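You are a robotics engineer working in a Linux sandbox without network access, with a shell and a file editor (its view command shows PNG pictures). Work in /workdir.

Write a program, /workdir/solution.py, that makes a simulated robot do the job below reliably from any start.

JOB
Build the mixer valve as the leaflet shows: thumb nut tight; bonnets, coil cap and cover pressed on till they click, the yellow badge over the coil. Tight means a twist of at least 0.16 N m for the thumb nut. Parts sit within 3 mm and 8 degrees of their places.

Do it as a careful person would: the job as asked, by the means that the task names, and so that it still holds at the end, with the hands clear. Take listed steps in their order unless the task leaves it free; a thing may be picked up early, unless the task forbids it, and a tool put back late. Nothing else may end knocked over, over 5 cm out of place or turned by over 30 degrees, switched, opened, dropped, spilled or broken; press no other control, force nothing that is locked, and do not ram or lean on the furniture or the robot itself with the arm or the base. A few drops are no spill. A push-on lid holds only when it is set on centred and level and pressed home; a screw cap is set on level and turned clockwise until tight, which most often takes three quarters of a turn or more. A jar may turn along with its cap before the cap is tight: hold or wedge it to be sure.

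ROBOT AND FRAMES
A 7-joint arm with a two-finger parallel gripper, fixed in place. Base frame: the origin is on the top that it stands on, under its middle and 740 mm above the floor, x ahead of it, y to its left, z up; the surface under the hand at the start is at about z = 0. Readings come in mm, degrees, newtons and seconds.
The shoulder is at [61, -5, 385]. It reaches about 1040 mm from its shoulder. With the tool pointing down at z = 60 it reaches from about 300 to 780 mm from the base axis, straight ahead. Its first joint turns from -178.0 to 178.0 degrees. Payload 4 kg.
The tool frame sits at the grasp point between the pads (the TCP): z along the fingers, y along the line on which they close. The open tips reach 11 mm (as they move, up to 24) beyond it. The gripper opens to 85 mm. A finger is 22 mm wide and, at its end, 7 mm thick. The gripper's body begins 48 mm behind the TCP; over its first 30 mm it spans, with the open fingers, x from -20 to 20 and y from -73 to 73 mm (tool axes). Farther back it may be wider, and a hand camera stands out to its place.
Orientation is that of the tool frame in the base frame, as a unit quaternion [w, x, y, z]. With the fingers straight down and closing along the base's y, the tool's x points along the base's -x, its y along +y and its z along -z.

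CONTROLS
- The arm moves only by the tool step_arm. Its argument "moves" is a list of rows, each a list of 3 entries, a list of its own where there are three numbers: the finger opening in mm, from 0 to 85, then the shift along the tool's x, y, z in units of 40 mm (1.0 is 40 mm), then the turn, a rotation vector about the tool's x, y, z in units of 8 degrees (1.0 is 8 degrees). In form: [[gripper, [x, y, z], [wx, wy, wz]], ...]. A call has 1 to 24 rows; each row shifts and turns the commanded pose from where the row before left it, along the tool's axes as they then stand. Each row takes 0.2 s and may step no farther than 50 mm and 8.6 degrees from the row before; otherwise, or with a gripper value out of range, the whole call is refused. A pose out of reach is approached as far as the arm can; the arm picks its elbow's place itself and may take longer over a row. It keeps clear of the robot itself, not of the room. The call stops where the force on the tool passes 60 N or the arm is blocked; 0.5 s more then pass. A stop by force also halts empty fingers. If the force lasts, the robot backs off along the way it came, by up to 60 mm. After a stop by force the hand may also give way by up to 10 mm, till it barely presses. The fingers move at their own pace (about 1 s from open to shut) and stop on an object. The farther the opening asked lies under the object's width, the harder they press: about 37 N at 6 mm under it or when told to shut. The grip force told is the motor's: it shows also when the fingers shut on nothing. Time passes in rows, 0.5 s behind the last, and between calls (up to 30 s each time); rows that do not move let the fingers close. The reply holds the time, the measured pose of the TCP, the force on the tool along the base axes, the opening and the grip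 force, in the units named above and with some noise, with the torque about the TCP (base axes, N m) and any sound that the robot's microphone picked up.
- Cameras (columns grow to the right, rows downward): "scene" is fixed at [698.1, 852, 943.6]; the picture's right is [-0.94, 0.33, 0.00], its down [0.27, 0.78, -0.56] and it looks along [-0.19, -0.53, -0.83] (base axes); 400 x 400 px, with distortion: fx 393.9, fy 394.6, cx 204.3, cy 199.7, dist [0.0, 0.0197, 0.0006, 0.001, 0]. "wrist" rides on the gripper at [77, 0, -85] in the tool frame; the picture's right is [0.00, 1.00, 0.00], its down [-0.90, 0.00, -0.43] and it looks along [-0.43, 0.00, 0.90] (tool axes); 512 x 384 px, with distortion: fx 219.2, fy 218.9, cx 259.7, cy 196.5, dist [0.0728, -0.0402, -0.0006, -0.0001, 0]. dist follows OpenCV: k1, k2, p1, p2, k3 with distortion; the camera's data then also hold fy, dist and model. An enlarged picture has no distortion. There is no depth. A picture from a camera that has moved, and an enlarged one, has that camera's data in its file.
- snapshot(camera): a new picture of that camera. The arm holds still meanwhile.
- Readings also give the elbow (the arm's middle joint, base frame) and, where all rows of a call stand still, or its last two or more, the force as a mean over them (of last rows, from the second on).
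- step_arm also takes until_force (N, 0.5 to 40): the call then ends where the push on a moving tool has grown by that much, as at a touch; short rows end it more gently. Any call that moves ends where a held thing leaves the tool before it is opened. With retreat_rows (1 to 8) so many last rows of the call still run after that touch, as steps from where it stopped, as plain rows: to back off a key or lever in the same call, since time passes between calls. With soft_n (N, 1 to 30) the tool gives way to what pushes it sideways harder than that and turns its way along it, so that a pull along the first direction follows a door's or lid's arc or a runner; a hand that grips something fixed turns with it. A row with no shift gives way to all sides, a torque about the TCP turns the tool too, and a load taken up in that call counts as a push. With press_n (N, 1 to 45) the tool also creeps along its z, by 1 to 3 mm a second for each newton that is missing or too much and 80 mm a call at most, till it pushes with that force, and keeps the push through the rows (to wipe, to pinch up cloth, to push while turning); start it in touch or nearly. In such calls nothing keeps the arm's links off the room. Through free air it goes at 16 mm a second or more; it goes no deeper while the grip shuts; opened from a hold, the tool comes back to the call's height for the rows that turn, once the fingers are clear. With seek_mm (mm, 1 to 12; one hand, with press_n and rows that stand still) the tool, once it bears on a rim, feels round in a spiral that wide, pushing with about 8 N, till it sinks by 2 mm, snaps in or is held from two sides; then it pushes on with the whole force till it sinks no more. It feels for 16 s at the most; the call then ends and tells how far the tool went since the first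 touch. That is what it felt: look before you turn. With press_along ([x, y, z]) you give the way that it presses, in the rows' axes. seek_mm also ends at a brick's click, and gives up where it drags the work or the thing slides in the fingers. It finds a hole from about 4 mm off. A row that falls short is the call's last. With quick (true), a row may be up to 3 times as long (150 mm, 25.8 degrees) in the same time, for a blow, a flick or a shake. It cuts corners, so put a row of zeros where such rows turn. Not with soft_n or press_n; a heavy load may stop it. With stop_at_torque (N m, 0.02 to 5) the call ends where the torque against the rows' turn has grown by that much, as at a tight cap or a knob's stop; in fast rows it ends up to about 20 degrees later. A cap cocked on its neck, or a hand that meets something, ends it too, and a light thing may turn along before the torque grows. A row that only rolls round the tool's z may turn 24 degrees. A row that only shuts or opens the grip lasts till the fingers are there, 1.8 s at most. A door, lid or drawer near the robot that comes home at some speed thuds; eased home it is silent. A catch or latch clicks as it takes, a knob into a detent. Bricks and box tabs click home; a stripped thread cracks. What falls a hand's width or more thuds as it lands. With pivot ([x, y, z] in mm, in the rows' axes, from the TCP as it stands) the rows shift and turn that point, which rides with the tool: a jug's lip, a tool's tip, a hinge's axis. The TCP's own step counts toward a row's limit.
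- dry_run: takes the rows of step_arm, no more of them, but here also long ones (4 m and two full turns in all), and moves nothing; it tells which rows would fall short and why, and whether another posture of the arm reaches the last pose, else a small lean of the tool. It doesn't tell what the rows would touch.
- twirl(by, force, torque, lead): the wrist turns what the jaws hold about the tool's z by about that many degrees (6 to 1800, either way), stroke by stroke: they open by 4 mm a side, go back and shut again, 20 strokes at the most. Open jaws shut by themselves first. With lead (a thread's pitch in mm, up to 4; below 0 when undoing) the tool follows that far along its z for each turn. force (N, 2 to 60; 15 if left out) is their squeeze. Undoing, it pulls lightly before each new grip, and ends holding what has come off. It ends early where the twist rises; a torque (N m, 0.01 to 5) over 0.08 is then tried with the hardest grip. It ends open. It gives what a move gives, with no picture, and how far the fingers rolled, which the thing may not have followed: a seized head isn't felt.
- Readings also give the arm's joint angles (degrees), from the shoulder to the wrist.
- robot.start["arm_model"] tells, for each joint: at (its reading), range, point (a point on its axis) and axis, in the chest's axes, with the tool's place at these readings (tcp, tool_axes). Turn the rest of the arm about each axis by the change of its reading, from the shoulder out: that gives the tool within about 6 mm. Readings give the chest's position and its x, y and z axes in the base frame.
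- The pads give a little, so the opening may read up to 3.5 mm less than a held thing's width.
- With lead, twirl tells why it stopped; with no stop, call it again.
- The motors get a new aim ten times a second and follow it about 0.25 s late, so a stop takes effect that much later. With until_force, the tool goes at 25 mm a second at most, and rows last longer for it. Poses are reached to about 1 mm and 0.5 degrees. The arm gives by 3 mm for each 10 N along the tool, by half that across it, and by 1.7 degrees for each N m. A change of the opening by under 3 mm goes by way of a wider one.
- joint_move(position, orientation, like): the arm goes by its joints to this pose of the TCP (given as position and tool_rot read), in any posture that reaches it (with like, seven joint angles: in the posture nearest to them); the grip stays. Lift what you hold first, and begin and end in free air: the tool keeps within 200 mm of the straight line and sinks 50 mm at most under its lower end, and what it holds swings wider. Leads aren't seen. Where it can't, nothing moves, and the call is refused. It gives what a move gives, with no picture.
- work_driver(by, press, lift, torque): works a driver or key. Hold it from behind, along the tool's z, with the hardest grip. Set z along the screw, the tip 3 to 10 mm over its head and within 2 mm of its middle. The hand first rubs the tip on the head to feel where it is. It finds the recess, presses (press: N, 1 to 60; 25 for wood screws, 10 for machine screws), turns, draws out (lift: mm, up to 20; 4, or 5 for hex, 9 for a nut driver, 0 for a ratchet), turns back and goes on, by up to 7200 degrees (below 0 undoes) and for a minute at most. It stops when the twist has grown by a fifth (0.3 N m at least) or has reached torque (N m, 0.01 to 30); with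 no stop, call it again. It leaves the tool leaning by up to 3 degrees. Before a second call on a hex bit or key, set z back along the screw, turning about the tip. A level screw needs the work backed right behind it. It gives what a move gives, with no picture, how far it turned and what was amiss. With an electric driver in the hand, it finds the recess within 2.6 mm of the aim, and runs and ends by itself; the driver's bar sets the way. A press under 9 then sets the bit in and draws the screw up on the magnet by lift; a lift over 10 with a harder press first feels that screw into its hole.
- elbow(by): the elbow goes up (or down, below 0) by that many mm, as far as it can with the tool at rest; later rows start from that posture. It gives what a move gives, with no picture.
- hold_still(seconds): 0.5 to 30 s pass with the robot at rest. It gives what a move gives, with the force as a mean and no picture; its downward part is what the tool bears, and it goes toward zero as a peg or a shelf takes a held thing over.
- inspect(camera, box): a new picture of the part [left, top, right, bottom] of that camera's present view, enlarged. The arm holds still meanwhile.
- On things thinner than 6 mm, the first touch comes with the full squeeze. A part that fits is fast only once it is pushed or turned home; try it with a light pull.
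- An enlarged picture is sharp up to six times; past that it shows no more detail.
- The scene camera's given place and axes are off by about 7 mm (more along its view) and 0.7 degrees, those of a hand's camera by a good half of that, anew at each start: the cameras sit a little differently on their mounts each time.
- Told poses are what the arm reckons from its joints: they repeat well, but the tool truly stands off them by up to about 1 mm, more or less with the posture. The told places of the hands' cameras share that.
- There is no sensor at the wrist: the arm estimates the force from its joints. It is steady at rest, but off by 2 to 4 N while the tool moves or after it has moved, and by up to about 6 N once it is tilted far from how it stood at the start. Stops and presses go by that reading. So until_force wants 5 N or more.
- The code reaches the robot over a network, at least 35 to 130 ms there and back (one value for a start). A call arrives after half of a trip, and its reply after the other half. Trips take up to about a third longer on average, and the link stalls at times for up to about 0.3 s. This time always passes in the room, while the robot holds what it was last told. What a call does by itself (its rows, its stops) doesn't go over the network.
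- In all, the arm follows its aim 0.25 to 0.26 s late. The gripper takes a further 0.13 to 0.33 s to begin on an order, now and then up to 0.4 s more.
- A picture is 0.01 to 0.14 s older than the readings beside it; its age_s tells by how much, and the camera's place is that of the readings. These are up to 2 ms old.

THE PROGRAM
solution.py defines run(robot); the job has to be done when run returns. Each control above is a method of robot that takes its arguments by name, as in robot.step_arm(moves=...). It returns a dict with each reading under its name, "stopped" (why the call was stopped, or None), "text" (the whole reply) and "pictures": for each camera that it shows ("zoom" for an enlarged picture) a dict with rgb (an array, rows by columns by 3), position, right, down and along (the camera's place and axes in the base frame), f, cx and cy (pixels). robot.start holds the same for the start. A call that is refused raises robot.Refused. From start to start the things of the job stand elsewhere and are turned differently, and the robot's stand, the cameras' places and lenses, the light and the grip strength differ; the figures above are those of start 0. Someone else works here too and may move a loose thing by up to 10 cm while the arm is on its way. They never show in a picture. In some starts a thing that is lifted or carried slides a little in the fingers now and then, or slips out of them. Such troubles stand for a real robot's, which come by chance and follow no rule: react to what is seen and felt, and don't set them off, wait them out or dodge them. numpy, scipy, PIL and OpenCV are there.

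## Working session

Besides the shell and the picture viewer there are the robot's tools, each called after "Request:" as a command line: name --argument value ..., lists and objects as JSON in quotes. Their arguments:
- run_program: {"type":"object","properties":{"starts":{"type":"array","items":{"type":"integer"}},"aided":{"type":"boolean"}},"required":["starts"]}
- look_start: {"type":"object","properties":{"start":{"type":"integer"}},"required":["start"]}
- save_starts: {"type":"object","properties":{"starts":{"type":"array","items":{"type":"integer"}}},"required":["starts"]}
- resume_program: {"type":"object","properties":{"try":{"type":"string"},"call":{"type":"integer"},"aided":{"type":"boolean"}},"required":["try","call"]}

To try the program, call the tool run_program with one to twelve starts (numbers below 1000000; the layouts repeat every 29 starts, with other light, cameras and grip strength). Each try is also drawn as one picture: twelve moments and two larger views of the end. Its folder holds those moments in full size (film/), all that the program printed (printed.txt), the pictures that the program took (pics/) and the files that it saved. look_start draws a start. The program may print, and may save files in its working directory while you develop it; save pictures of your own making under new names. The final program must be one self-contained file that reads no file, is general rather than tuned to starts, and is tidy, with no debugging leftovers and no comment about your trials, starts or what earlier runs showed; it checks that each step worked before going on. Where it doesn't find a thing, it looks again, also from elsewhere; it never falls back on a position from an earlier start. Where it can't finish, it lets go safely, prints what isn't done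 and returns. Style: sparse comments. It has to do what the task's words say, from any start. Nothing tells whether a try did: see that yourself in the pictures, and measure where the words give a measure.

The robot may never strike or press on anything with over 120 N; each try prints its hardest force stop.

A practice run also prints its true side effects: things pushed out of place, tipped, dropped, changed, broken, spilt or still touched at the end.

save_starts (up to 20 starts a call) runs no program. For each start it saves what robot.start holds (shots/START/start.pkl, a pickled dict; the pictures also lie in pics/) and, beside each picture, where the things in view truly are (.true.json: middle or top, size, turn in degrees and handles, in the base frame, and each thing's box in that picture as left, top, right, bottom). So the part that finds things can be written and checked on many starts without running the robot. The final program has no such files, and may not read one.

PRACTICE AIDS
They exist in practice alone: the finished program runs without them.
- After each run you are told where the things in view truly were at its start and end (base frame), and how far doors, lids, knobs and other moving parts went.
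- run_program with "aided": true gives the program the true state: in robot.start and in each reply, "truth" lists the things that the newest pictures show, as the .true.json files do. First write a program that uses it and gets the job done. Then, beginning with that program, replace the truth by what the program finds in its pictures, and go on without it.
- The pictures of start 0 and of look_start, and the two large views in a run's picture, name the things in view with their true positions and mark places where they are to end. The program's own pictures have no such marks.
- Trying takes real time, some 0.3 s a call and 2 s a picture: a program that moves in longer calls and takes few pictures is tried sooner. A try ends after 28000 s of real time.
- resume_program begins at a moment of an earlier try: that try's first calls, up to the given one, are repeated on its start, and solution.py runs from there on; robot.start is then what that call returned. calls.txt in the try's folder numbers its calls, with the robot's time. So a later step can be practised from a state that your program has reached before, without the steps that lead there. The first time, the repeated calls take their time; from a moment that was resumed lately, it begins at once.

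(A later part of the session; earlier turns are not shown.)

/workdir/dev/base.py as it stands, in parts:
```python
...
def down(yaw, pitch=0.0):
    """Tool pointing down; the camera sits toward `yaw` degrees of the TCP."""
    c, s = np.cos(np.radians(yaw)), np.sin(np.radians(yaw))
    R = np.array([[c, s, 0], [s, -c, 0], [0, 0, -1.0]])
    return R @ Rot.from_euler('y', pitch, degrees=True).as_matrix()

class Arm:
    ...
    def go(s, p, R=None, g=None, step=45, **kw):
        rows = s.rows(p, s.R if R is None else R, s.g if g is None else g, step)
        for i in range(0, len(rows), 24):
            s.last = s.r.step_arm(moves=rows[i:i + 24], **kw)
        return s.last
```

```bash
cd /workdir; ls runs/004_start1 runs/004_start1/pics; cat runs/004_start1/calls.txt; cat > dev/mont.py <<'EOF'
import sys
from PIL import Image, ImageDraw
out, cols = sys.argv[1], int(sys.argv[2]); fs = sys.argv[3:]
ims=[Image.open(f).convert('RGB') for f in fs]
w=max(i.width for i in ims); h=max(i.height for i in ims)
M=Image.new('RGB',(w*cols,h*((len(ims)+cols-1)//cols)))
for k,i in enumerate(ims):
    ImageDraw.Draw(i).text((2,2),fs[k].replace('runs/','').replace('/pics','')[-32:],fill=(255,255,0))
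    M.paste(i,(w*(k%cols),h*(k//cols)))
M.save(out)
EOF
python3 dev/mont.py pics/m.png 3 runs/004_start1/pics/*[tm].png
```

```text
runs/004_start1:
calls.txt
film
film.png
pics
printed.txt
solution.py

runs/004_start1/pics:
000_scene.json
000_scene.png
000_wrist.json
000_wrist.png
002_wrist.json
002_wrist.png
003_zoom.json
003_zoom.png
004_zoom.json
004_zoom.png
005_zoom.json
005_zoom.png
006_zoom.json
006_zoom.png
1 2.1 s step_arm
2 2.2 s snapshot
3 2.4 s inspect
4 2.5 s inspect
5 2.7 s inspect
6 2.8 s inspect
```

View /workdir/pics/m.png

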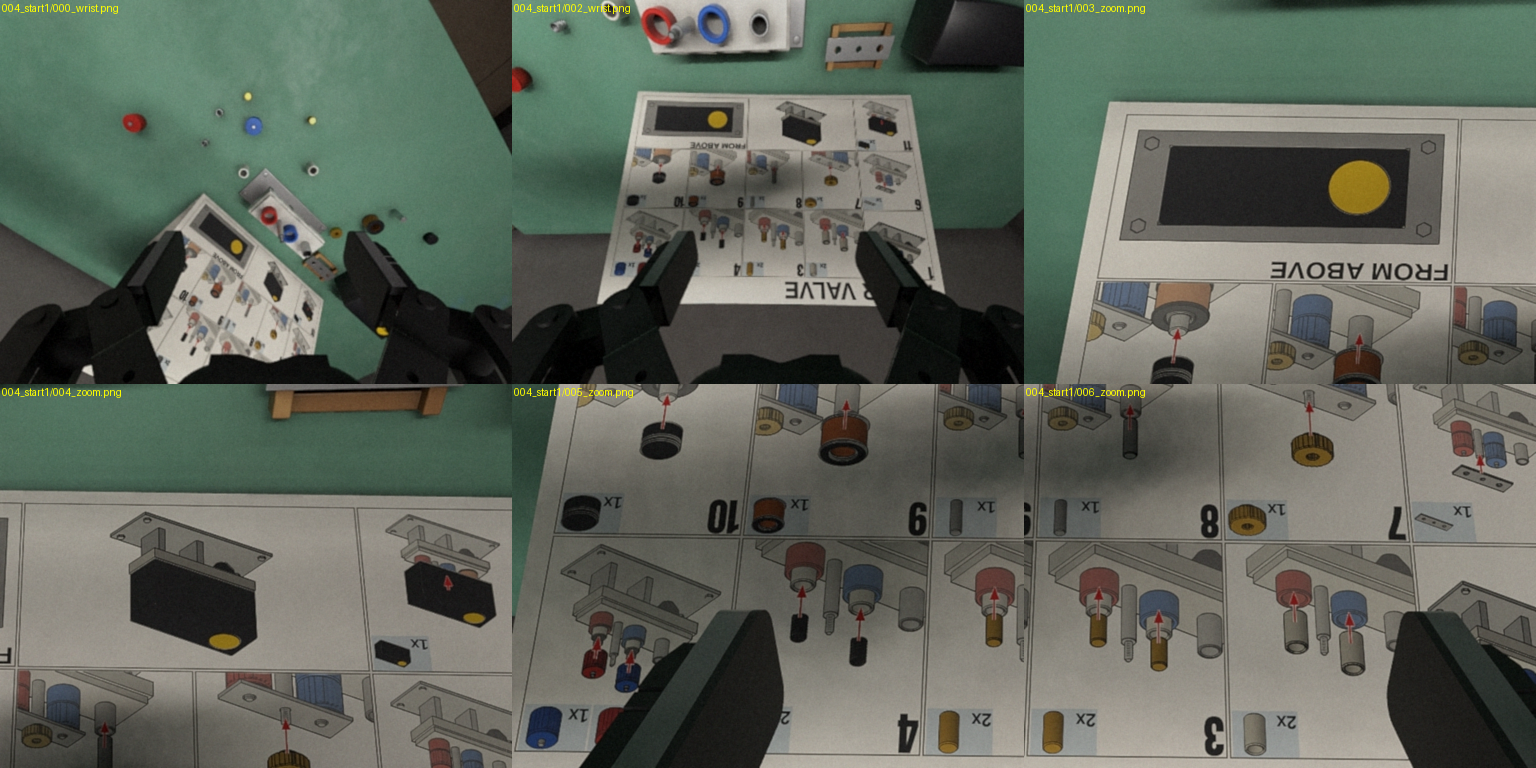

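```bash
cd /workdir && cat > dev/e1.py <<'EOF'
def proj(pic, P):
    d = np.array(P,float) - pic['position']
    x, y, z = d @ pic['right'], d @ pic['down'], d @ pic['along']
    x, y = x/z, y/z
    if 'dist' in pic:
        k1,k2,p1,p2,k3 = pic['dist']; r2 = x*x+y*y; k = 1+k1*r2+k2*r2*r2+k3*r2**3
        x, y = x*k+2*p1*x*y+p2*(r2+2*x*x), y*k+p1*(r2+2*y*y)+2*p2*x*y
    return np.array([pic['cx']+pic['f']*x, pic['cy']+pic.get('fy',pic['f'])*y])
def run(robot):
    a = Arm(robot)
    L = np.array([753,103,133.])
    R = down(133, -20)
    along = R @ np.array([-0.43,0,0.9])
    cam = L - along*300 - R@np.array([-0.9,0,-0.43])*(-60)
    p = cam - R @ np.array([77,0,-85])
    r = a.go(p, R)
    r = robot.snapshot(camera='wrist')
    for y in (90,150):
      for x in (90,170,250,330):
        r = robot.inspect(camera='wrist', box=[x,y,x+106,y+80])
    # the body
    def view(P, R, d, half=50):
        along = R @ np.array([-0.43,0,0.9])
        cam = np.array(P) - along*d
        p = cam - R @ np.array([77,0,-85])
        a.go([a.p[0],a.p[1],max(a.p[2],p[2])]); a.go([p[0],p[1],a.p[2]],R); a.go(p)
        r = robot.snapshot(camera='wrist'); print(r['text'], r['truth'])
        u,v = proj(r['pictures']['wrist'],P)
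        robot.inspect(camera='wrist', box=[int(u-half*4/3),int(v-half),int(u+half*4/3),int(v+half)])
    a.go([560,200,330], down(133))
    view([580,210,70], down(133,25), 260, 70)
    view([580,210,70], down(133,0), 240, 70)
    view([580,210,70], down(133,-35), 240, 70)
    for P in ([475,247,16],[389,238,11],[376,79,10],[398,138,16],[726,293,16],[576,433,19],[601,390,14],[626,317,8],[641,525,8]):
        view(P, down(133,-10), 200, 32)
    view([808,407,41], down(133,-10), 300, 80)
EOF
cat dev/base.py dev/e1.py > solution.py
```

```text
(no output)
```

Request:
run_program --starts '[1]' --aided true

```text
start 1: the program crashed; ended at 51 s after 76 calls; force stops 0; side effects: none; picture: runs/005_start1/film.png
truly, at the start (base frame, mm): ceramic sleeve middle [475.0, 247.0, 16.0], turned -108.0 degrees; flow piston middle [389.0, 238.0, 11.0], turned -140.0 degrees; piston spring middle [376.0, 79.0, 10.0], turned -157.0 degrees; ceramic sleeve middle [480.0, 118.0, 16.0], turned -119.0 degrees; flow piston middle [351.0, 129.0, 11.0], turned -139.0 degrees; piston spring middle [428.0, 48.0, 10.0], turned -111.0 degrees; keeper strip middle [726.0, 293.0, 16.0], turned -136.0 degrees; solenoid plunger middle [576.0, 433.0, 19.0], turned -154.0 degrees; copper coil middle [601.0, 390.0, 14.0], turned -113.0 degrees; blue bonnet middle [398.0, 138.0, 16.0], turned -149.0 degrees; red bonnet middle [395.0, -68.0, 16.0], turned -124.0 degrees; thumb nut middle [626.0, 317.0, 8.0], turned -135.0 degrees; coil cap middle [641.0, 525.0, 8.0], turned -104.0 degrees; valve cover middle [808.0, 407.0, 41.0], turned -137.0 degrees; leaflet middle [753.0, 103.0, 133.0], turned -137.0 degrees
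truly, at the end (base frame, mm): ceramic sleeve middle [475.0, 247.0, 16.0], turned -108.0 degrees; flow piston middle [389.0, 238.0, 11.0], turned -140.0 degrees; piston spring middle [376.0, 79.0, 10.0], turned -157.0 degrees; ceramic sleeve middle [480.0, 118.0, 16.0], turned -119.0 degrees; flow piston middle [351.0, 129.0, 11.0], turned -139.0 degrees; piston spring middle [428.0, 48.0, 10.0], turned -111.0 degrees; keeper strip middle [726.0, 293.0, 16.0], turned -136.0 degrees; solenoid plunger middle [576.0, 433.0, 19.0], turned -154.0 degrees; copper coil middle [601.0, 390.0, 14.0], turned -113.0 degrees; blue bonnet middle [398.0, 138.0, 16.0], turned -149.0 degrees; red bonnet middle [395.0, -68.0, 16.0], turned -124.0 degrees; thumb nut middle [626.0, 317.0, 8.0], turned -135.0 degrees; coil cap middle [641.0, 525.0, 8.0], turned -104.0 degrees; valve cover middle [808.0, 407.0, 41.0], turned -137.0 degrees; keeper rest middle [726.0, 293.0, 7.0], turned -136.0 degrees; leaflet middle [753.0, 103.0, 133.0], turned -137.0 degrees
'flow piston', 'centre': [351.0, 129.0, 11.0], 'size': [12.0, 12.0, 22.0], 'yaw': -139.0, 'tilt': 0, 'foot_top_z': [0.0, 22.0]}, {'name': 'piston spring', 'centre': [428.0, 48.0, 10.0], 'size': [12.0, 12.0, 19.0], 'yaw': -111.0, 'tilt': 0, 'foot_top_z': [0.0, 19.0]}, {'name': 'keeper strip', 'centre': [726.0, 293.0, 16.0], 'size': [84.0, 26.0, 3.0], 'yaw': -136.0, 'tilt': 0, 'foot_top_z': [14.0, 17.0]}, {'name': 'solenoid plunger', 'centre': [576.0, 433.0, 19.0], 'size': [12.0, 12.0, 38.0], 'yaw': -154.0, 'tilt': 0, 'foot_top_z': [0.0, 38.0]}, {'name': 'copper coil', 'centre': [601.0, 390.0, 14.0], 'size': [36.0, 36.0, 27.0], 'yaw': -113.0, 'tilt': 0, 'foot_top_z': [0.0, 27.0]}, {'name': 'blue bonnet', 'centre': [398.0, 138.0, 16.0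], 'size': [29.0, 29.0, 31.0], 'yaw': -149.0, 'tilt': 0, 'foot_top_z': [0.0, 31.0]}, {'name': 'red bonnet', 'centre': [395.0, -68.0, 16.0], 'size': [29.0, 29.0, 31.0], 'yaw': -124.0, 'tilt': 0, 'foot_top_z': [0.0, 31.0]}, {'name': 'thumb nut', 'centre': [626.0, 317.0, 8.0], 'size': [26.0, 26.0, 15.0], 'yaw': -135.0, 'tilt': 0, 'foot_top_z': [0.0, 15.0]}, {'name': 'coil cap', 'centre': [641.0, 525.0, 8.0], 'size': [25.0, 25.0, 15.0], 'yaw': -104.0, 'tilt': 0, 'foot_top_z': [0.0, 15.0]}, {'name': 'valve cover', 'centre': [808.0, 407.0, 41.0], 'size': [156.0, 58.0, 81.0], 'yaw': -137.0, 'tilt': 0, 'foot_top_z': [0.0, 81.0]}, {'name': 'keeper rest', 'centre': [726.0, 293.0, 7.0], 'size': [74.0, 50.0, 14.0], 'yaw': -136.0, 'tilt': 0, 'foot_top_z': [0.0, 14.0]}, {'name': 'leaflet', 'centre': [753.0, 103.0, 133.0], 'size': [420.0, 193.0, 265.0], 'yaw': -137.0, 'tilt': 0, 'foot_top_z': [0.0, 265.0]}]
Traceback (most recent call last):
  File "solution.py", line 67, in run
    view([808,407,41], down(133,-10), 300, 80)
    ~~~~^^^^^^^^^^^^^^^^^^^^^^^^^^^^^^^^^^^^^^
  File "solution.py", line 60, in view
    robot.inspect(camera='wrist', box=[int(u-half*4/3),int(v-half),int(u+half*4/3),int(v+half)])
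    ~~~~~~~~~~~~~^^^^^^^^^^^^^^^^^^^^^^^^^^^^^^^^^^^^^^^^^^^^^^^^^^^^^^^^^^^^^^^^^^^^^^^^^^^^^^^
Refused: 535 is not a number from 0 to 512
```

```bash
cd /workdir; ls runs/005_start1/pics/*.png | tr '\n' ' '; python3 - <<'EOF'
from PIL import Image
import glob
fs=sorted(glob.glob('runs/005_start1/pics/*zoom.png'))
M=Image.new('RGB',(2048,768))
for k,f in enumerate(fs[:8]): M.paste(Image.open(f),(512*(k%4),384*(k//4)))
M.rotate(180).save('pics/m.png')
import os
os.system('python3 dev/mont.py pics/m2.png 4 '+' '.join(fs[8:]))
EOF
grep -A1 -E "^position" runs/005_start1/printed.txt | head -60
```

```text
runs/005_start1/pics/000_scene.png runs/005_start1/pics/000_wrist.png runs/005_start1/pics/002_wrist.png runs/005_start1/pics/003_zoom.png runs/005_start1/pics/004_zoom.png runs/005_start1/pics/005_zoom.png runs/005_start1/pics/006_zoom.png runs/005_start1/pics/007_zoom.png runs/005_start1/pics/008_zoom.png runs/005_start1/pics/009_zoom.png runs/005_start1/pics/010_zoom.png runs/005_start1/pics/016_wrist.png runs/005_start1/pics/017_zoom.png runs/005_start1/pics/022_wrist.png runs/005_start1/pics/023_zoom.png runs/005_start1/pics/027_wrist.png runs/005_start1/pics/028_zoom.png runs/005_start1/pics/033_wrist.png runs/005_start1/pics/034_zoom.png runs/005_start1/pics/039_wrist.png runs/005_start1/pics/040_zoom.png runs/005_start1/pics/044_wrist.png runs/005_start1/pics/045_zoom.png runs/005_start1/pics/050_wrist.png runs/005_start1/pics/051_zoom.png runs/005_start1/pics/056_wrist.png runs/005_start1/pics/057_zoom.png runs/005_start1/pics/061_wrist.png runs/005_start1/pics/062_zoom.png runs/005_start1/pics/067_wrist.png runs/005_start1/pics/068_zoom.png runs/005_start1/pics/072_wrist.png runs/005_start1/pics/073_zoom.png runs/005_start1/pics/078_wrist.png runs/005_start1/pics/079_zoom.png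 runs/005_start1/pics/083_wrist.png 
```

View /workdir/pics/m.png

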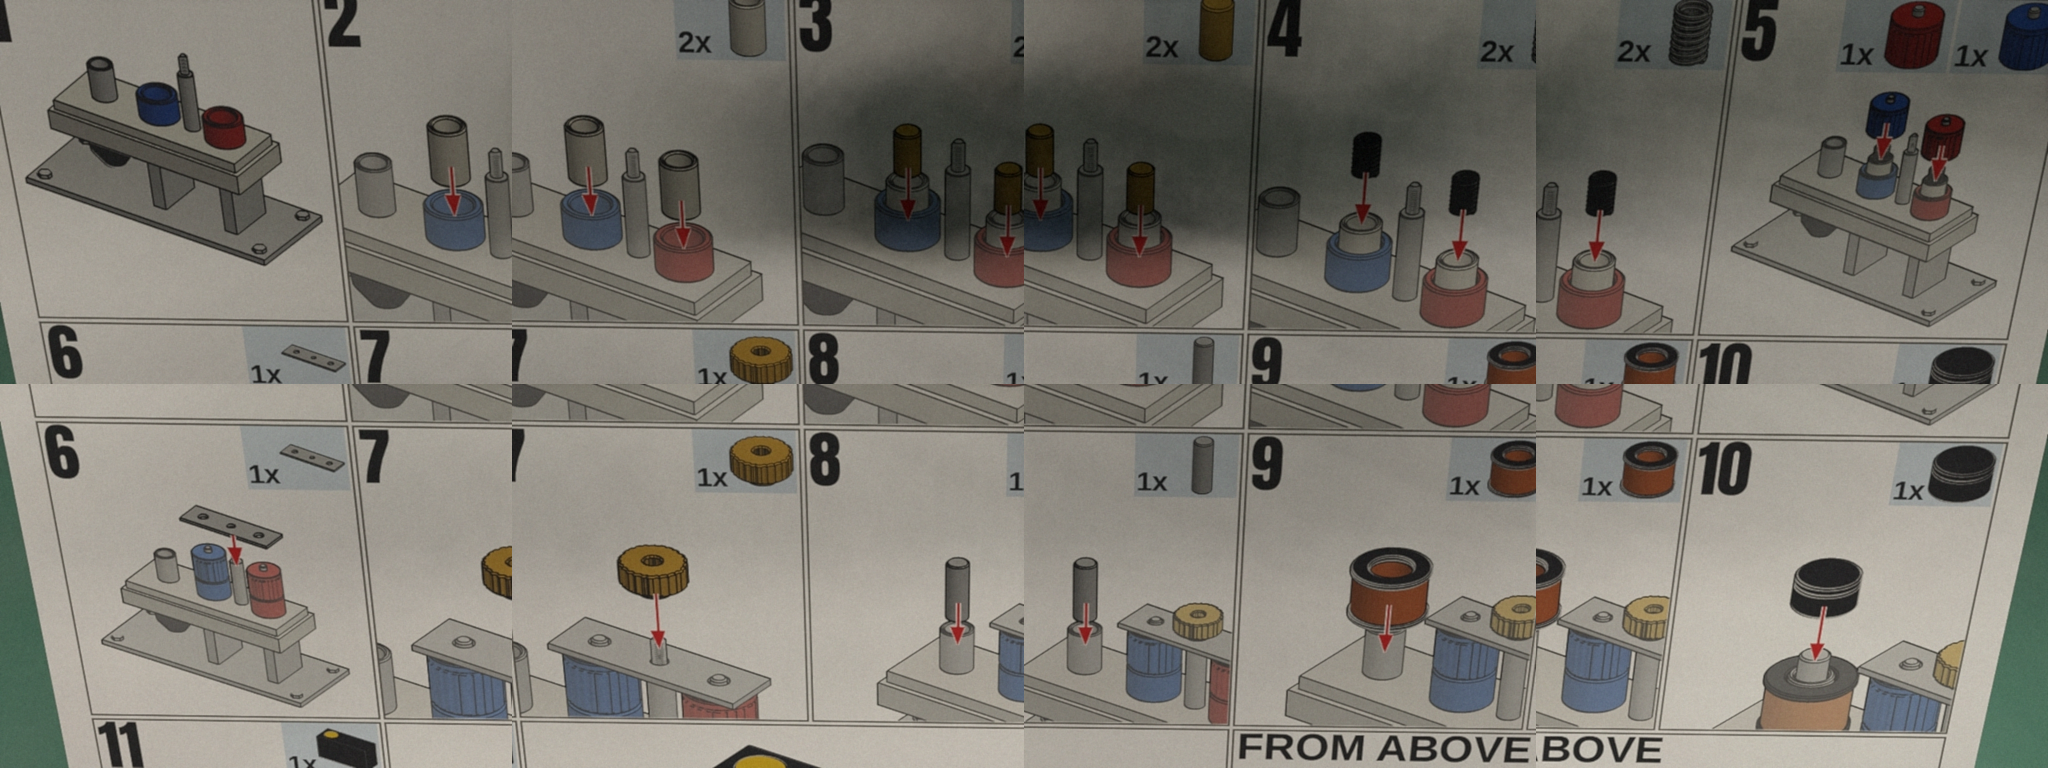

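View /workdir/pics/m2.png

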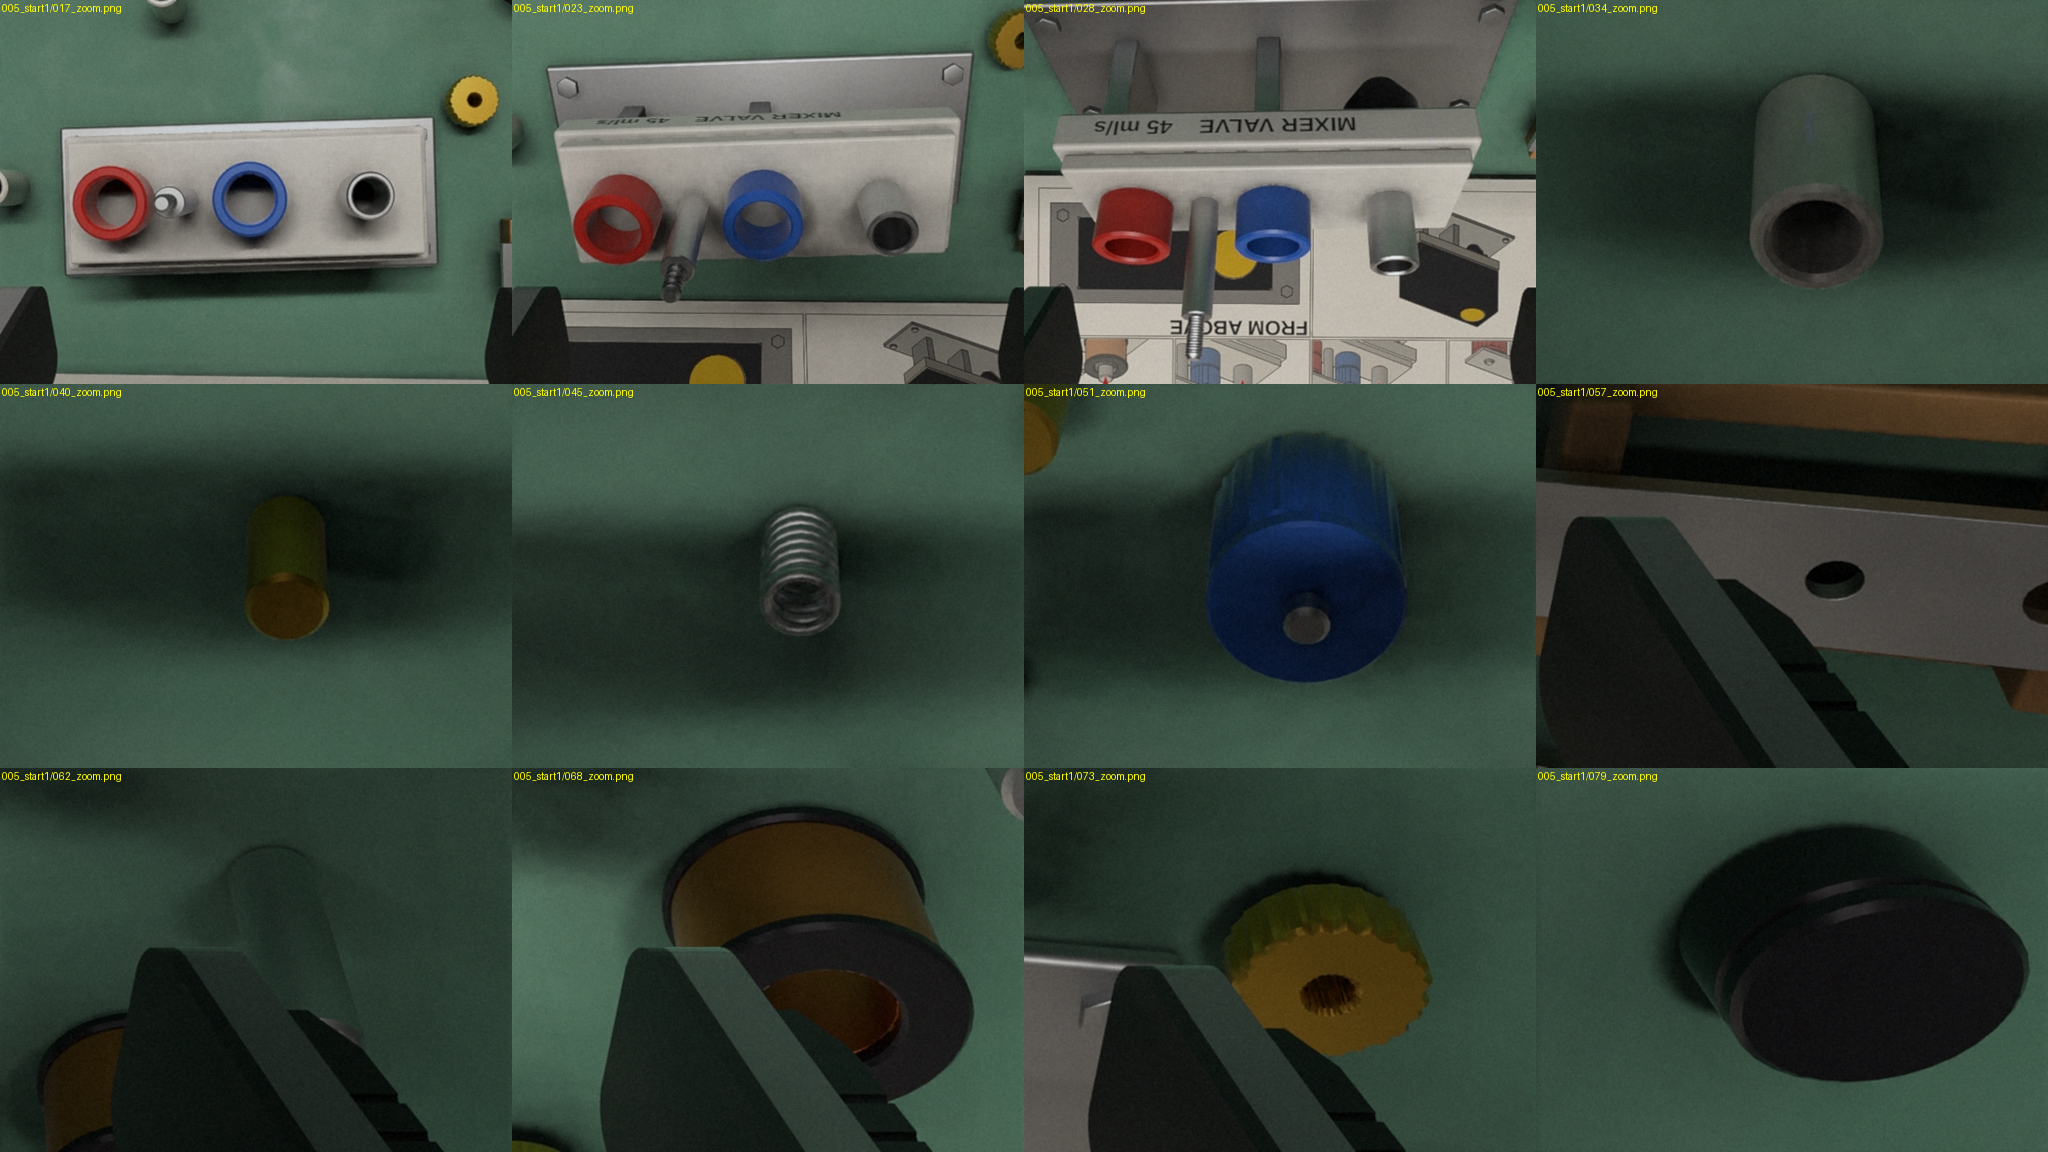

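View /workdir/runs/005_start1/film.png

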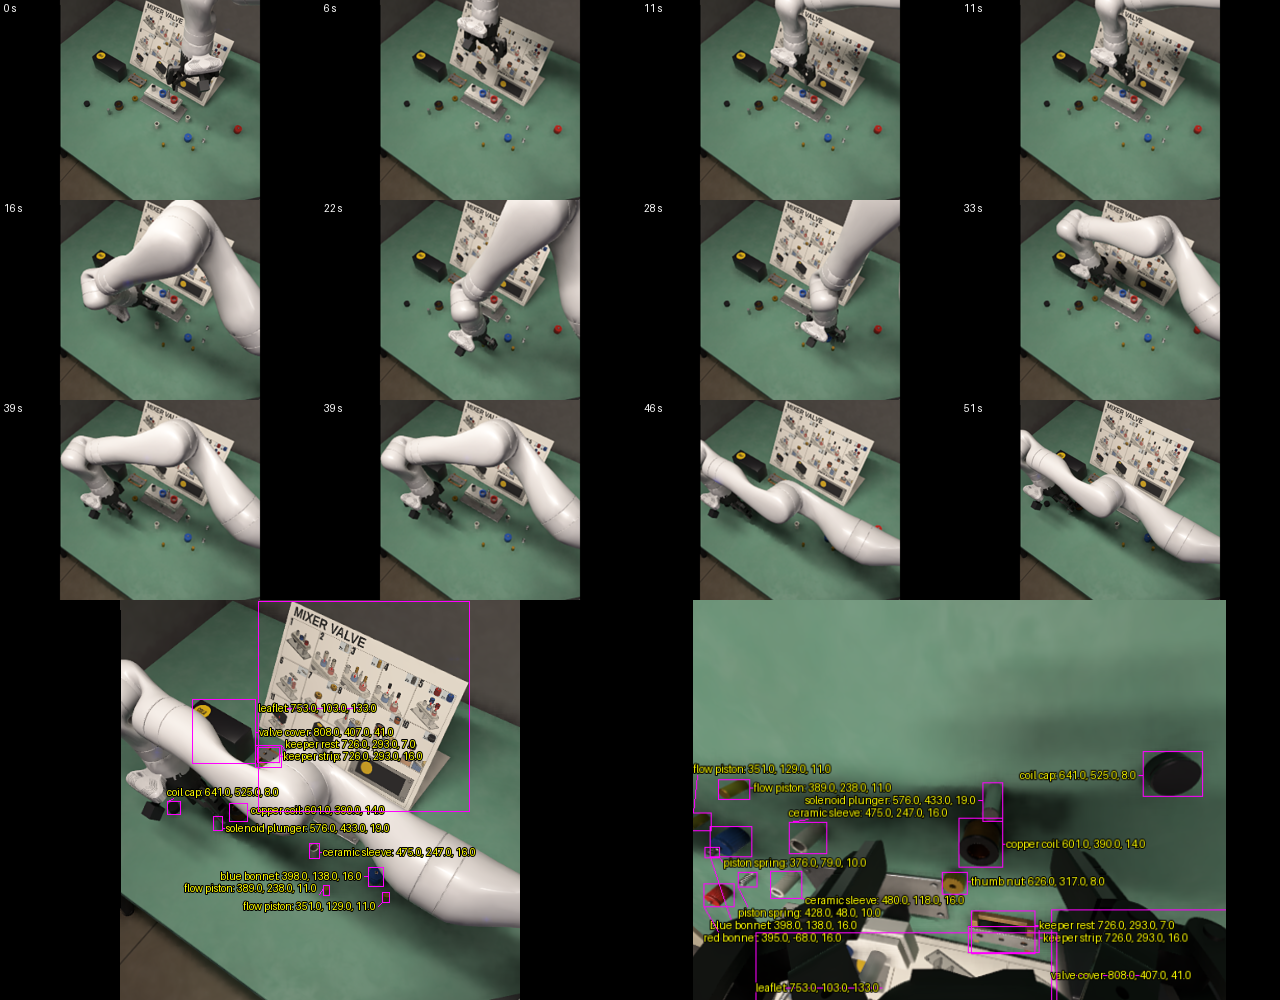

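```bash
cd /workdir && python3 - <<'EOF'
import json,pickle,numpy as np,cv2,sys
sizes={}
for s in range(29):
    for c in ['scene','wrist']:
        for t in json.load(open(f'shots/{s}/pics/000_{c}.true.json'))['things']:
            sizes.setdefault(t['name'],set()).add(tuple(t['size']))
print(sizes)
from PIL import Image
im=Image.new('RGB',(1500,900))
for i,s in enumerate(range(15,29)):
    im.paste(Image.open(f'/workdir/shots/{s}/pics/000_scene.png').resize((300,300)),(300*(i%5),300*(i//5)))
im.save('pics/m.png')
EOF
cat > dev/base.py <<'EOF'
import numpy as np, cv2, pickle
from scipy.spatial.transform import Rotation as Rot

def rot_of(q):
    return Rot.from_quat([q[1], q[2], q[3], q[0]]).as_matrix()

def down(yaw, pitch=0.0):
    """Tool pointing down; the camera sits toward `yaw` degrees of the TCP."""
    c, s = np.cos(np.radians(yaw)), np.sin(np.radians(yaw))
    R = np.array([[c, s, 0], [s, -c, 0], [0, 0, -1.0]])
    return R @ Rot.from_euler('y', pitch, degrees=True).as_matrix()

def proj(pic, P):
    d = np.array(P,float) - pic['position']
    x, y, z = d @ pic['right'], d @ pic['down'], d @ pic['along']
    x, y = x/z, y/z
    if 'dist' in pic:
        k1,k2,p1,p2,k3 = pic['dist']; r2 = x*x+y*y; k = 1+k1*r2+k2*r2*r2+k3*r2**3
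        x, y = x*k+2*p1*x*y+p2*(r2+2*x*x), y*k+p1*(r2+2*y*y)+2*p2*x*y
    return np.stack([pic['cx']+pic['f']*x, pic['cy']+pic.get('fy',pic['f'])*y],-1)

class Arm:
    def __init__(s, robot):
        s.r = robot; s.last = robot.start; s.g = 85; s.sync()
        s.w = robot.start['pictures'].get('wrist')
    def sync(s):
        s.p = np.array(s.last['position'], float); s.R = rot_of(s.last['tool_rot'])
    def rows(s, p, R, g, step=45, turn=8):
        p = np.array(p, float)
        rv = Rot.from_matrix(s.R.T @ R).as_rotvec()
        n = int(max(1, np.ceil(np.linalg.norm(p - s.p) / step), np.ceil(np.degrees(np.linalg.norm(rv)) / turn)))
        out = []; Rk = s.R; d = (p - s.p) / n
        for k in range(n):
            out.append([float(g), (Rk.T @ d / 40).tolist(), (np.degrees(rv) / n / 8).tolist()])
            Rk = Rk @ Rot.from_rotvec(rv / n).as_matrix()
        s.p, s.R, s.g = p, R, g
        return out
    def go(s, p, R=None, g=None, step=45, **kw):
        rows = s.rows(p, s.R if R is None else R, s.g if g is None else g, step)
        for i in range(0, len(rows), 24):
            s.last = s.r.step_arm(moves=rows[i:i + 24], **kw)
            if s.last['stopped']: print('STOP', s.last['text']); s.sync(); break
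        return s.last
    def err(s):
        return np.round(np.array(s.last['position'])-s.p,2), np.round(np.degrees(Rot.from_matrix(s.R.T@rot_of(s.last['tool_rot'])).as_rotvec()),2)
    def zoom(s, P, half):
        R = rot_of(s.last['tool_rot']); w = dict(s.w)
        w['position'] = s.last['position'] + R @ [77,0,-85]; w['right']=R@[0,1,0]; w['down']=R@[-.9021,0,-.4315]; w['along']=R@[-.4315,0,.9021]
        u, v = proj(w, P); u=np.clip(u,half*4/3+1,511-half*4/3); v=np.clip(v,half+1,383-half)
        return s.r.inspect(camera='wrist', box=[int(u-half*4/3),int(v-half),int(u+half*4/3),int(v+half)])
EOF
cat > dev/e1.py <<'EOF'
def run(robot):
    a = Arm(robot); log=[]
    def rep(t):
        print(t, a.err(), a.last['joint angles'], a.last['elbow'], a.last.get("joints allow a turn about the tool's z of"), a.last['contact_force'])
    B = np.array([575,208,85.])
    a.go([500,170,300], down(110)); rep('a')
    a.go([575,208,260], down(45)); rep('b')
    for z,yaws in ((260,(45,)),(170,(45,-15,-75,45,105,165,45))):
      for y in yaws:
        a.go([575,208,z], down(y)); rep(y)
        r=a.zoom(B, 55 if z>200 else 85); r.pop('truth',0); log.append(r)
    for y,pt in ((45,25),(45,-15),(100,25),(-10,25)):
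        R=down(y,pt); p=B-(R@[-.43,0,.9])*220-R@[77,0,-85]
        a.go(p,R); rep((y,pt)); r=a.zoom(B,75); r.pop('truth',0); log.append(r)
    a.go([575,208,200], down(45))
    for g in (60,40,20,0):
        a.go(a.p,g=g); a.go(a.p); a.go(a.p); print(a.last['width'], a.last['gripper_force']); r=robot.snapshot(camera='wrist'); r.pop('truth',0); log.append(r)
    print(a.last['text'])
    print(robot.dry_run(moves=[[0,[8,0,0],[0,0,0]]])['text'])
    print(robot.dry_run(moves=[[0,[1,0,0],[0,0,0]]]))
    pickle.dump(log,open('log.pkl','wb'))
EOF
cat dev/base.py dev/e1.py > solution.py
```

```text
{'ceramic sleeve': {(19.0, 19.0, 31.0)}, 'flow piston': {(12.0, 12.0, 22.0)}, 'piston spring': {(12.0, 12.0, 19.0)}, 'keeper strip': {(84.0, 26.0, 3.0)}, 'solenoid plunger': {(12.0, 12.0, 38.0)}, 'copper coil': {(36.0, 36.0, 27.0)}, 'blue bonnet': {(29.0, 29.0, 31.0)}, 'red bonnet': {(29.0, 29.0, 31.0)}, 'thumb nut': {(26.0, 26.0, 15.0)}, 'coil cap': {(25.0, 25.0, 15.0)}, 'valve cover': {(156.0, 58.0, 81.0)}, 'leaflet': {(420.0, 193.0, 265.0)}, 'keeper rest': {(74.0, 50.0, 14.0)}}
```

Request:
run_program --starts '[1]'

```text
start 1: the program ran to its end; ended at 50 s after 45 calls; force stops 0; side effects: none; picture: runs/006_start1/film.png
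truly, at the start (base frame, mm): ceramic sleeve middle [475.0, 247.0, 16.0], turned -108.0 degrees; flow piston middle [389.0, 238.0, 11.0], turned -140.0 degrees; piston spring middle [376.0, 79.0, 10.0], turned -157.0 degrees; ceramic sleeve middle [480.0, 118.0, 16.0], turned -119.0 degrees; flow piston middle [351.0, 129.0, 11.0], turned -139.0 degrees; piston spring middle [428.0, 48.0, 10.0], turned -111.0 degrees; keeper strip middle [726.0, 293.0, 16.0], turned -136.0 degrees; solenoid plunger middle [576.0, 433.0, 19.0], turned -154.0 degrees; copper coil middle [601.0, 390.0, 14.0], turned -113.0 degrees; blue bonnet middle [398.0, 138.0, 16.0], turned -149.0 degrees; red bonnet middle [395.0, -68.0, 16.0], turned -124.0 degrees; thumb nut middle [626.0, 317.0, 8.0], turned -135.0 degrees; coil cap middle [641.0, 525.0, 8.0], turned -104.0 degrees; valve cover middle [808.0, 407.0, 41.0], turned -137.0 degrees; leaflet middle [753.0, 103.0, 133.0], turned -137.0 degrees
truly, at the end (base frame, mm): ceramic sleeve middle [475.0, 247.0, 16.0], turned -108.0 degrees; flow piston middle [389.0, 238.0, 11.0], turned -140.0 degrees; piston spring middle [376.0, 79.0, 10.0], turned -157.0 degrees; ceramic sleeve middle [480.0, 118.0, 16.0], turned -119.0 degrees; flow piston middle [351.0, 129.0, 11.0], turned -139.0 degrees; piston spring middle [428.0, 48.0, 10.0], turned -111.0 degrees; keeper strip middle [726.0, 293.0, 16.0], turned -136.0 degrees; solenoid plunger middle [576.0, 433.0, 19.0], turned -154.0 degrees; copper coil middle [601.0, 390.0, 14.0], turned -113.0 degrees; blue bonnet middle [398.0, 138.0, 16.0], turned -149.0 degrees; red bonnet middle [395.0, -68.0, 16.0], turned -124.0 degrees; thumb nut middle [626.0, 317.0, 8.0], turned -135.0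 degrees; coil cap middle [641.0, 525.0, 8.0], turned -104.0 degrees; valve cover middle [808.0, 407.0, 41.0], turned -137.0 degrees; leaflet middle [753.0, 103.0, 133.0], turned -137.0 degrees; keeper rest middle [726.0, 293.0, 7.0], turned -136.0 degrees
]
45 (array([0.4, 0. , 1.6]), array([-0.04,  0.11, -0.03])) [17.3, 47.2, -8.2, 80.7, 7.5, 52.5, 17.5] [356.2, 86.1, 671.0] [240.0, -190.0] [2.7, 0.7, 1.5]
-15 (array([0. , 0.4, 0.4]), array([-0.03, -0.23,  0.06])) [26.0, 46.9, 7.4, 81.0, -7.0, 52.7, -31.8] [339.0, 130.0, 672.0] [180.0, -250.0] [-0.1, 0.5, 2.0]
-75 (array([-0.3,  0.4,  0.3]), array([0.  , 0.  , 0.05])) [34.6, 48.0, 22.8, 81.6, -20.7, 54.5, -81.4] [322.0, 174.0, 664.0] [120.0, -310.0] [-0.8, 2.5, 0.7]
45 (array([0.3, 0.1, 0.5]), array([-0.02, -0.26,  0.08])) [17.2, 47.5, -8.5, 80.4, 8.0, 52.9, 17.1] [357.1, 86.0, 670.0] [240.0, -190.0] [0.1, 0.0, 0.2]
105 (array([-0.3,  0.2, -0.1]), array([ 0.11, -0.23, -0.11])) [9.1, 49.7, -23.8, 80.2, 22.3, 54.9, 66.7] [376.0, 44.9, 659.0] [300.0, -130.0] [0.2, 0.7, 1.3]
165 (array([ 0. , -0.4,  0.6]), array([-0.13, -0.1 ,  0.06])) [1.9, 53.2, -38.3, 80.2, 35.6, 58.6, 117.4] [394.9, 3.9, 640.0] [360.0, -70.0] [0.5, 0.6, 0.8]
45 (array([0.3, 0.1, 0.5]), array([ 0.32,  0.13, -0.03])) [16.9, 47.4, -8.7, 80.6, 7.7, 52.6, 17.5] [357.1, 83.9, 669.9] [240.0, -190.0] [0.6, 1.2, 1.6]
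(45, 25) (array([ 0.09, -0.11,  1.35]), array([-0.3 , -0.03, -0.22])) [-2.8, 36.0, -22.7, 111.4, 2.4, 12.9, 29.6] [305.0, -18.0, 726.9] [270.0, -210.0] [0.2, -0.2, 1.0]
(45, -15) (array([0.1 , 0.3 , 0.51]), array([0.04, 0.21, 0.04])) [24.4, 62.4, -5.2, 44.6, 9.0, 87.3, 16.1] [402.2, 149.0, 579.9] [210.0, -170.0] [-0.3, 1.6, 1.5]
(100, 25) (array([0.98, 0.72, 1.15]), array([ 0.14,  0.1 , -0.19])) [-15.3, 52.7, -38.0, 82.2, 5.4, 51.9, 86.8] [379.1, -94.0, 642.9] [310.0, -130.0] [0.2, 1.1, 1.3]
(-10, 25) (array([0.22, 0.38, 0.55]), array([ 0.24,  0.02, -0.08])) [61.4, 40.2, 41.8, 110.2, -28.7, 19.7, -15.8] [198.1, 237.9, 703.0] [190.0, -280.0] [0.6, 0.3, 1.2]
60.5 0.0
40.4 0.1
20.4 0.0
0.0 32.7
time: 49.3
position: [575.2, 207.5, 200.5]
tool_rot: [0.0, 0.924, 0.383, 0.0]
contact_force: [0.8, -1.3, 2.7]
mean force: [0.88, -1.42, 2.51]
wrist_torque: [0.15, 0.2, -0.05]
width: 0.0
gripper_force: 32.7
joint angles: [30.9, 44.9, 16.3, 79.9, -13.6, 57.2, 33.3]
elbow: [319.0, 147.9, 682.1]
joints allow a turn about the tool's z of: [240.0, -190.0]
chest position: [0.2, -0.1, 384.8]
chest axes: [[1.0, 0.0, 0.0], [0.0, 1.0, 0.0], [0.0, 0.0, 1.0]]
would fall short: row 1 (row 1: joint 4 at its end (1 is at the shoulder); short by 139.0 mm and 0.0 degrees; no clear posture reaches the last pose from here)
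{'stopped': None, 'text': 'every row is in reach', 'every row is in reach': '', 'pictures': {}}
```

View /workdir/pics/m.png

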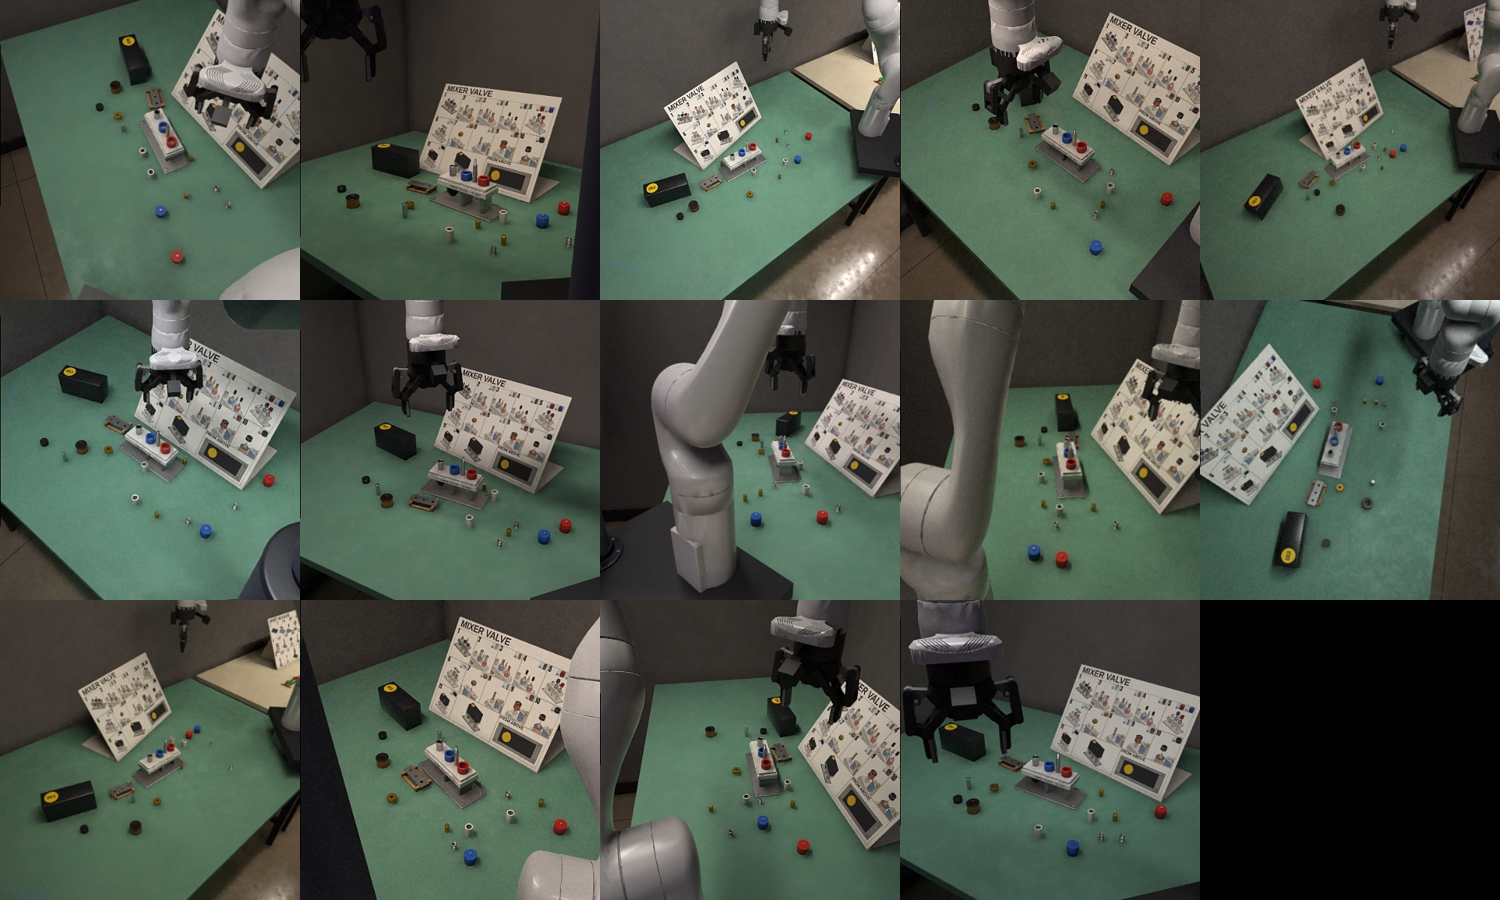

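```bash
cd /workdir; ls runs/006_start1; python3 dev/mont.py pics/m.png 4 $(ls runs/006_start1/pics/*.png | tail -16)
```

```text
calls.txt
film
film.png
log.pkl
pics
printed.txt
solution.py
```

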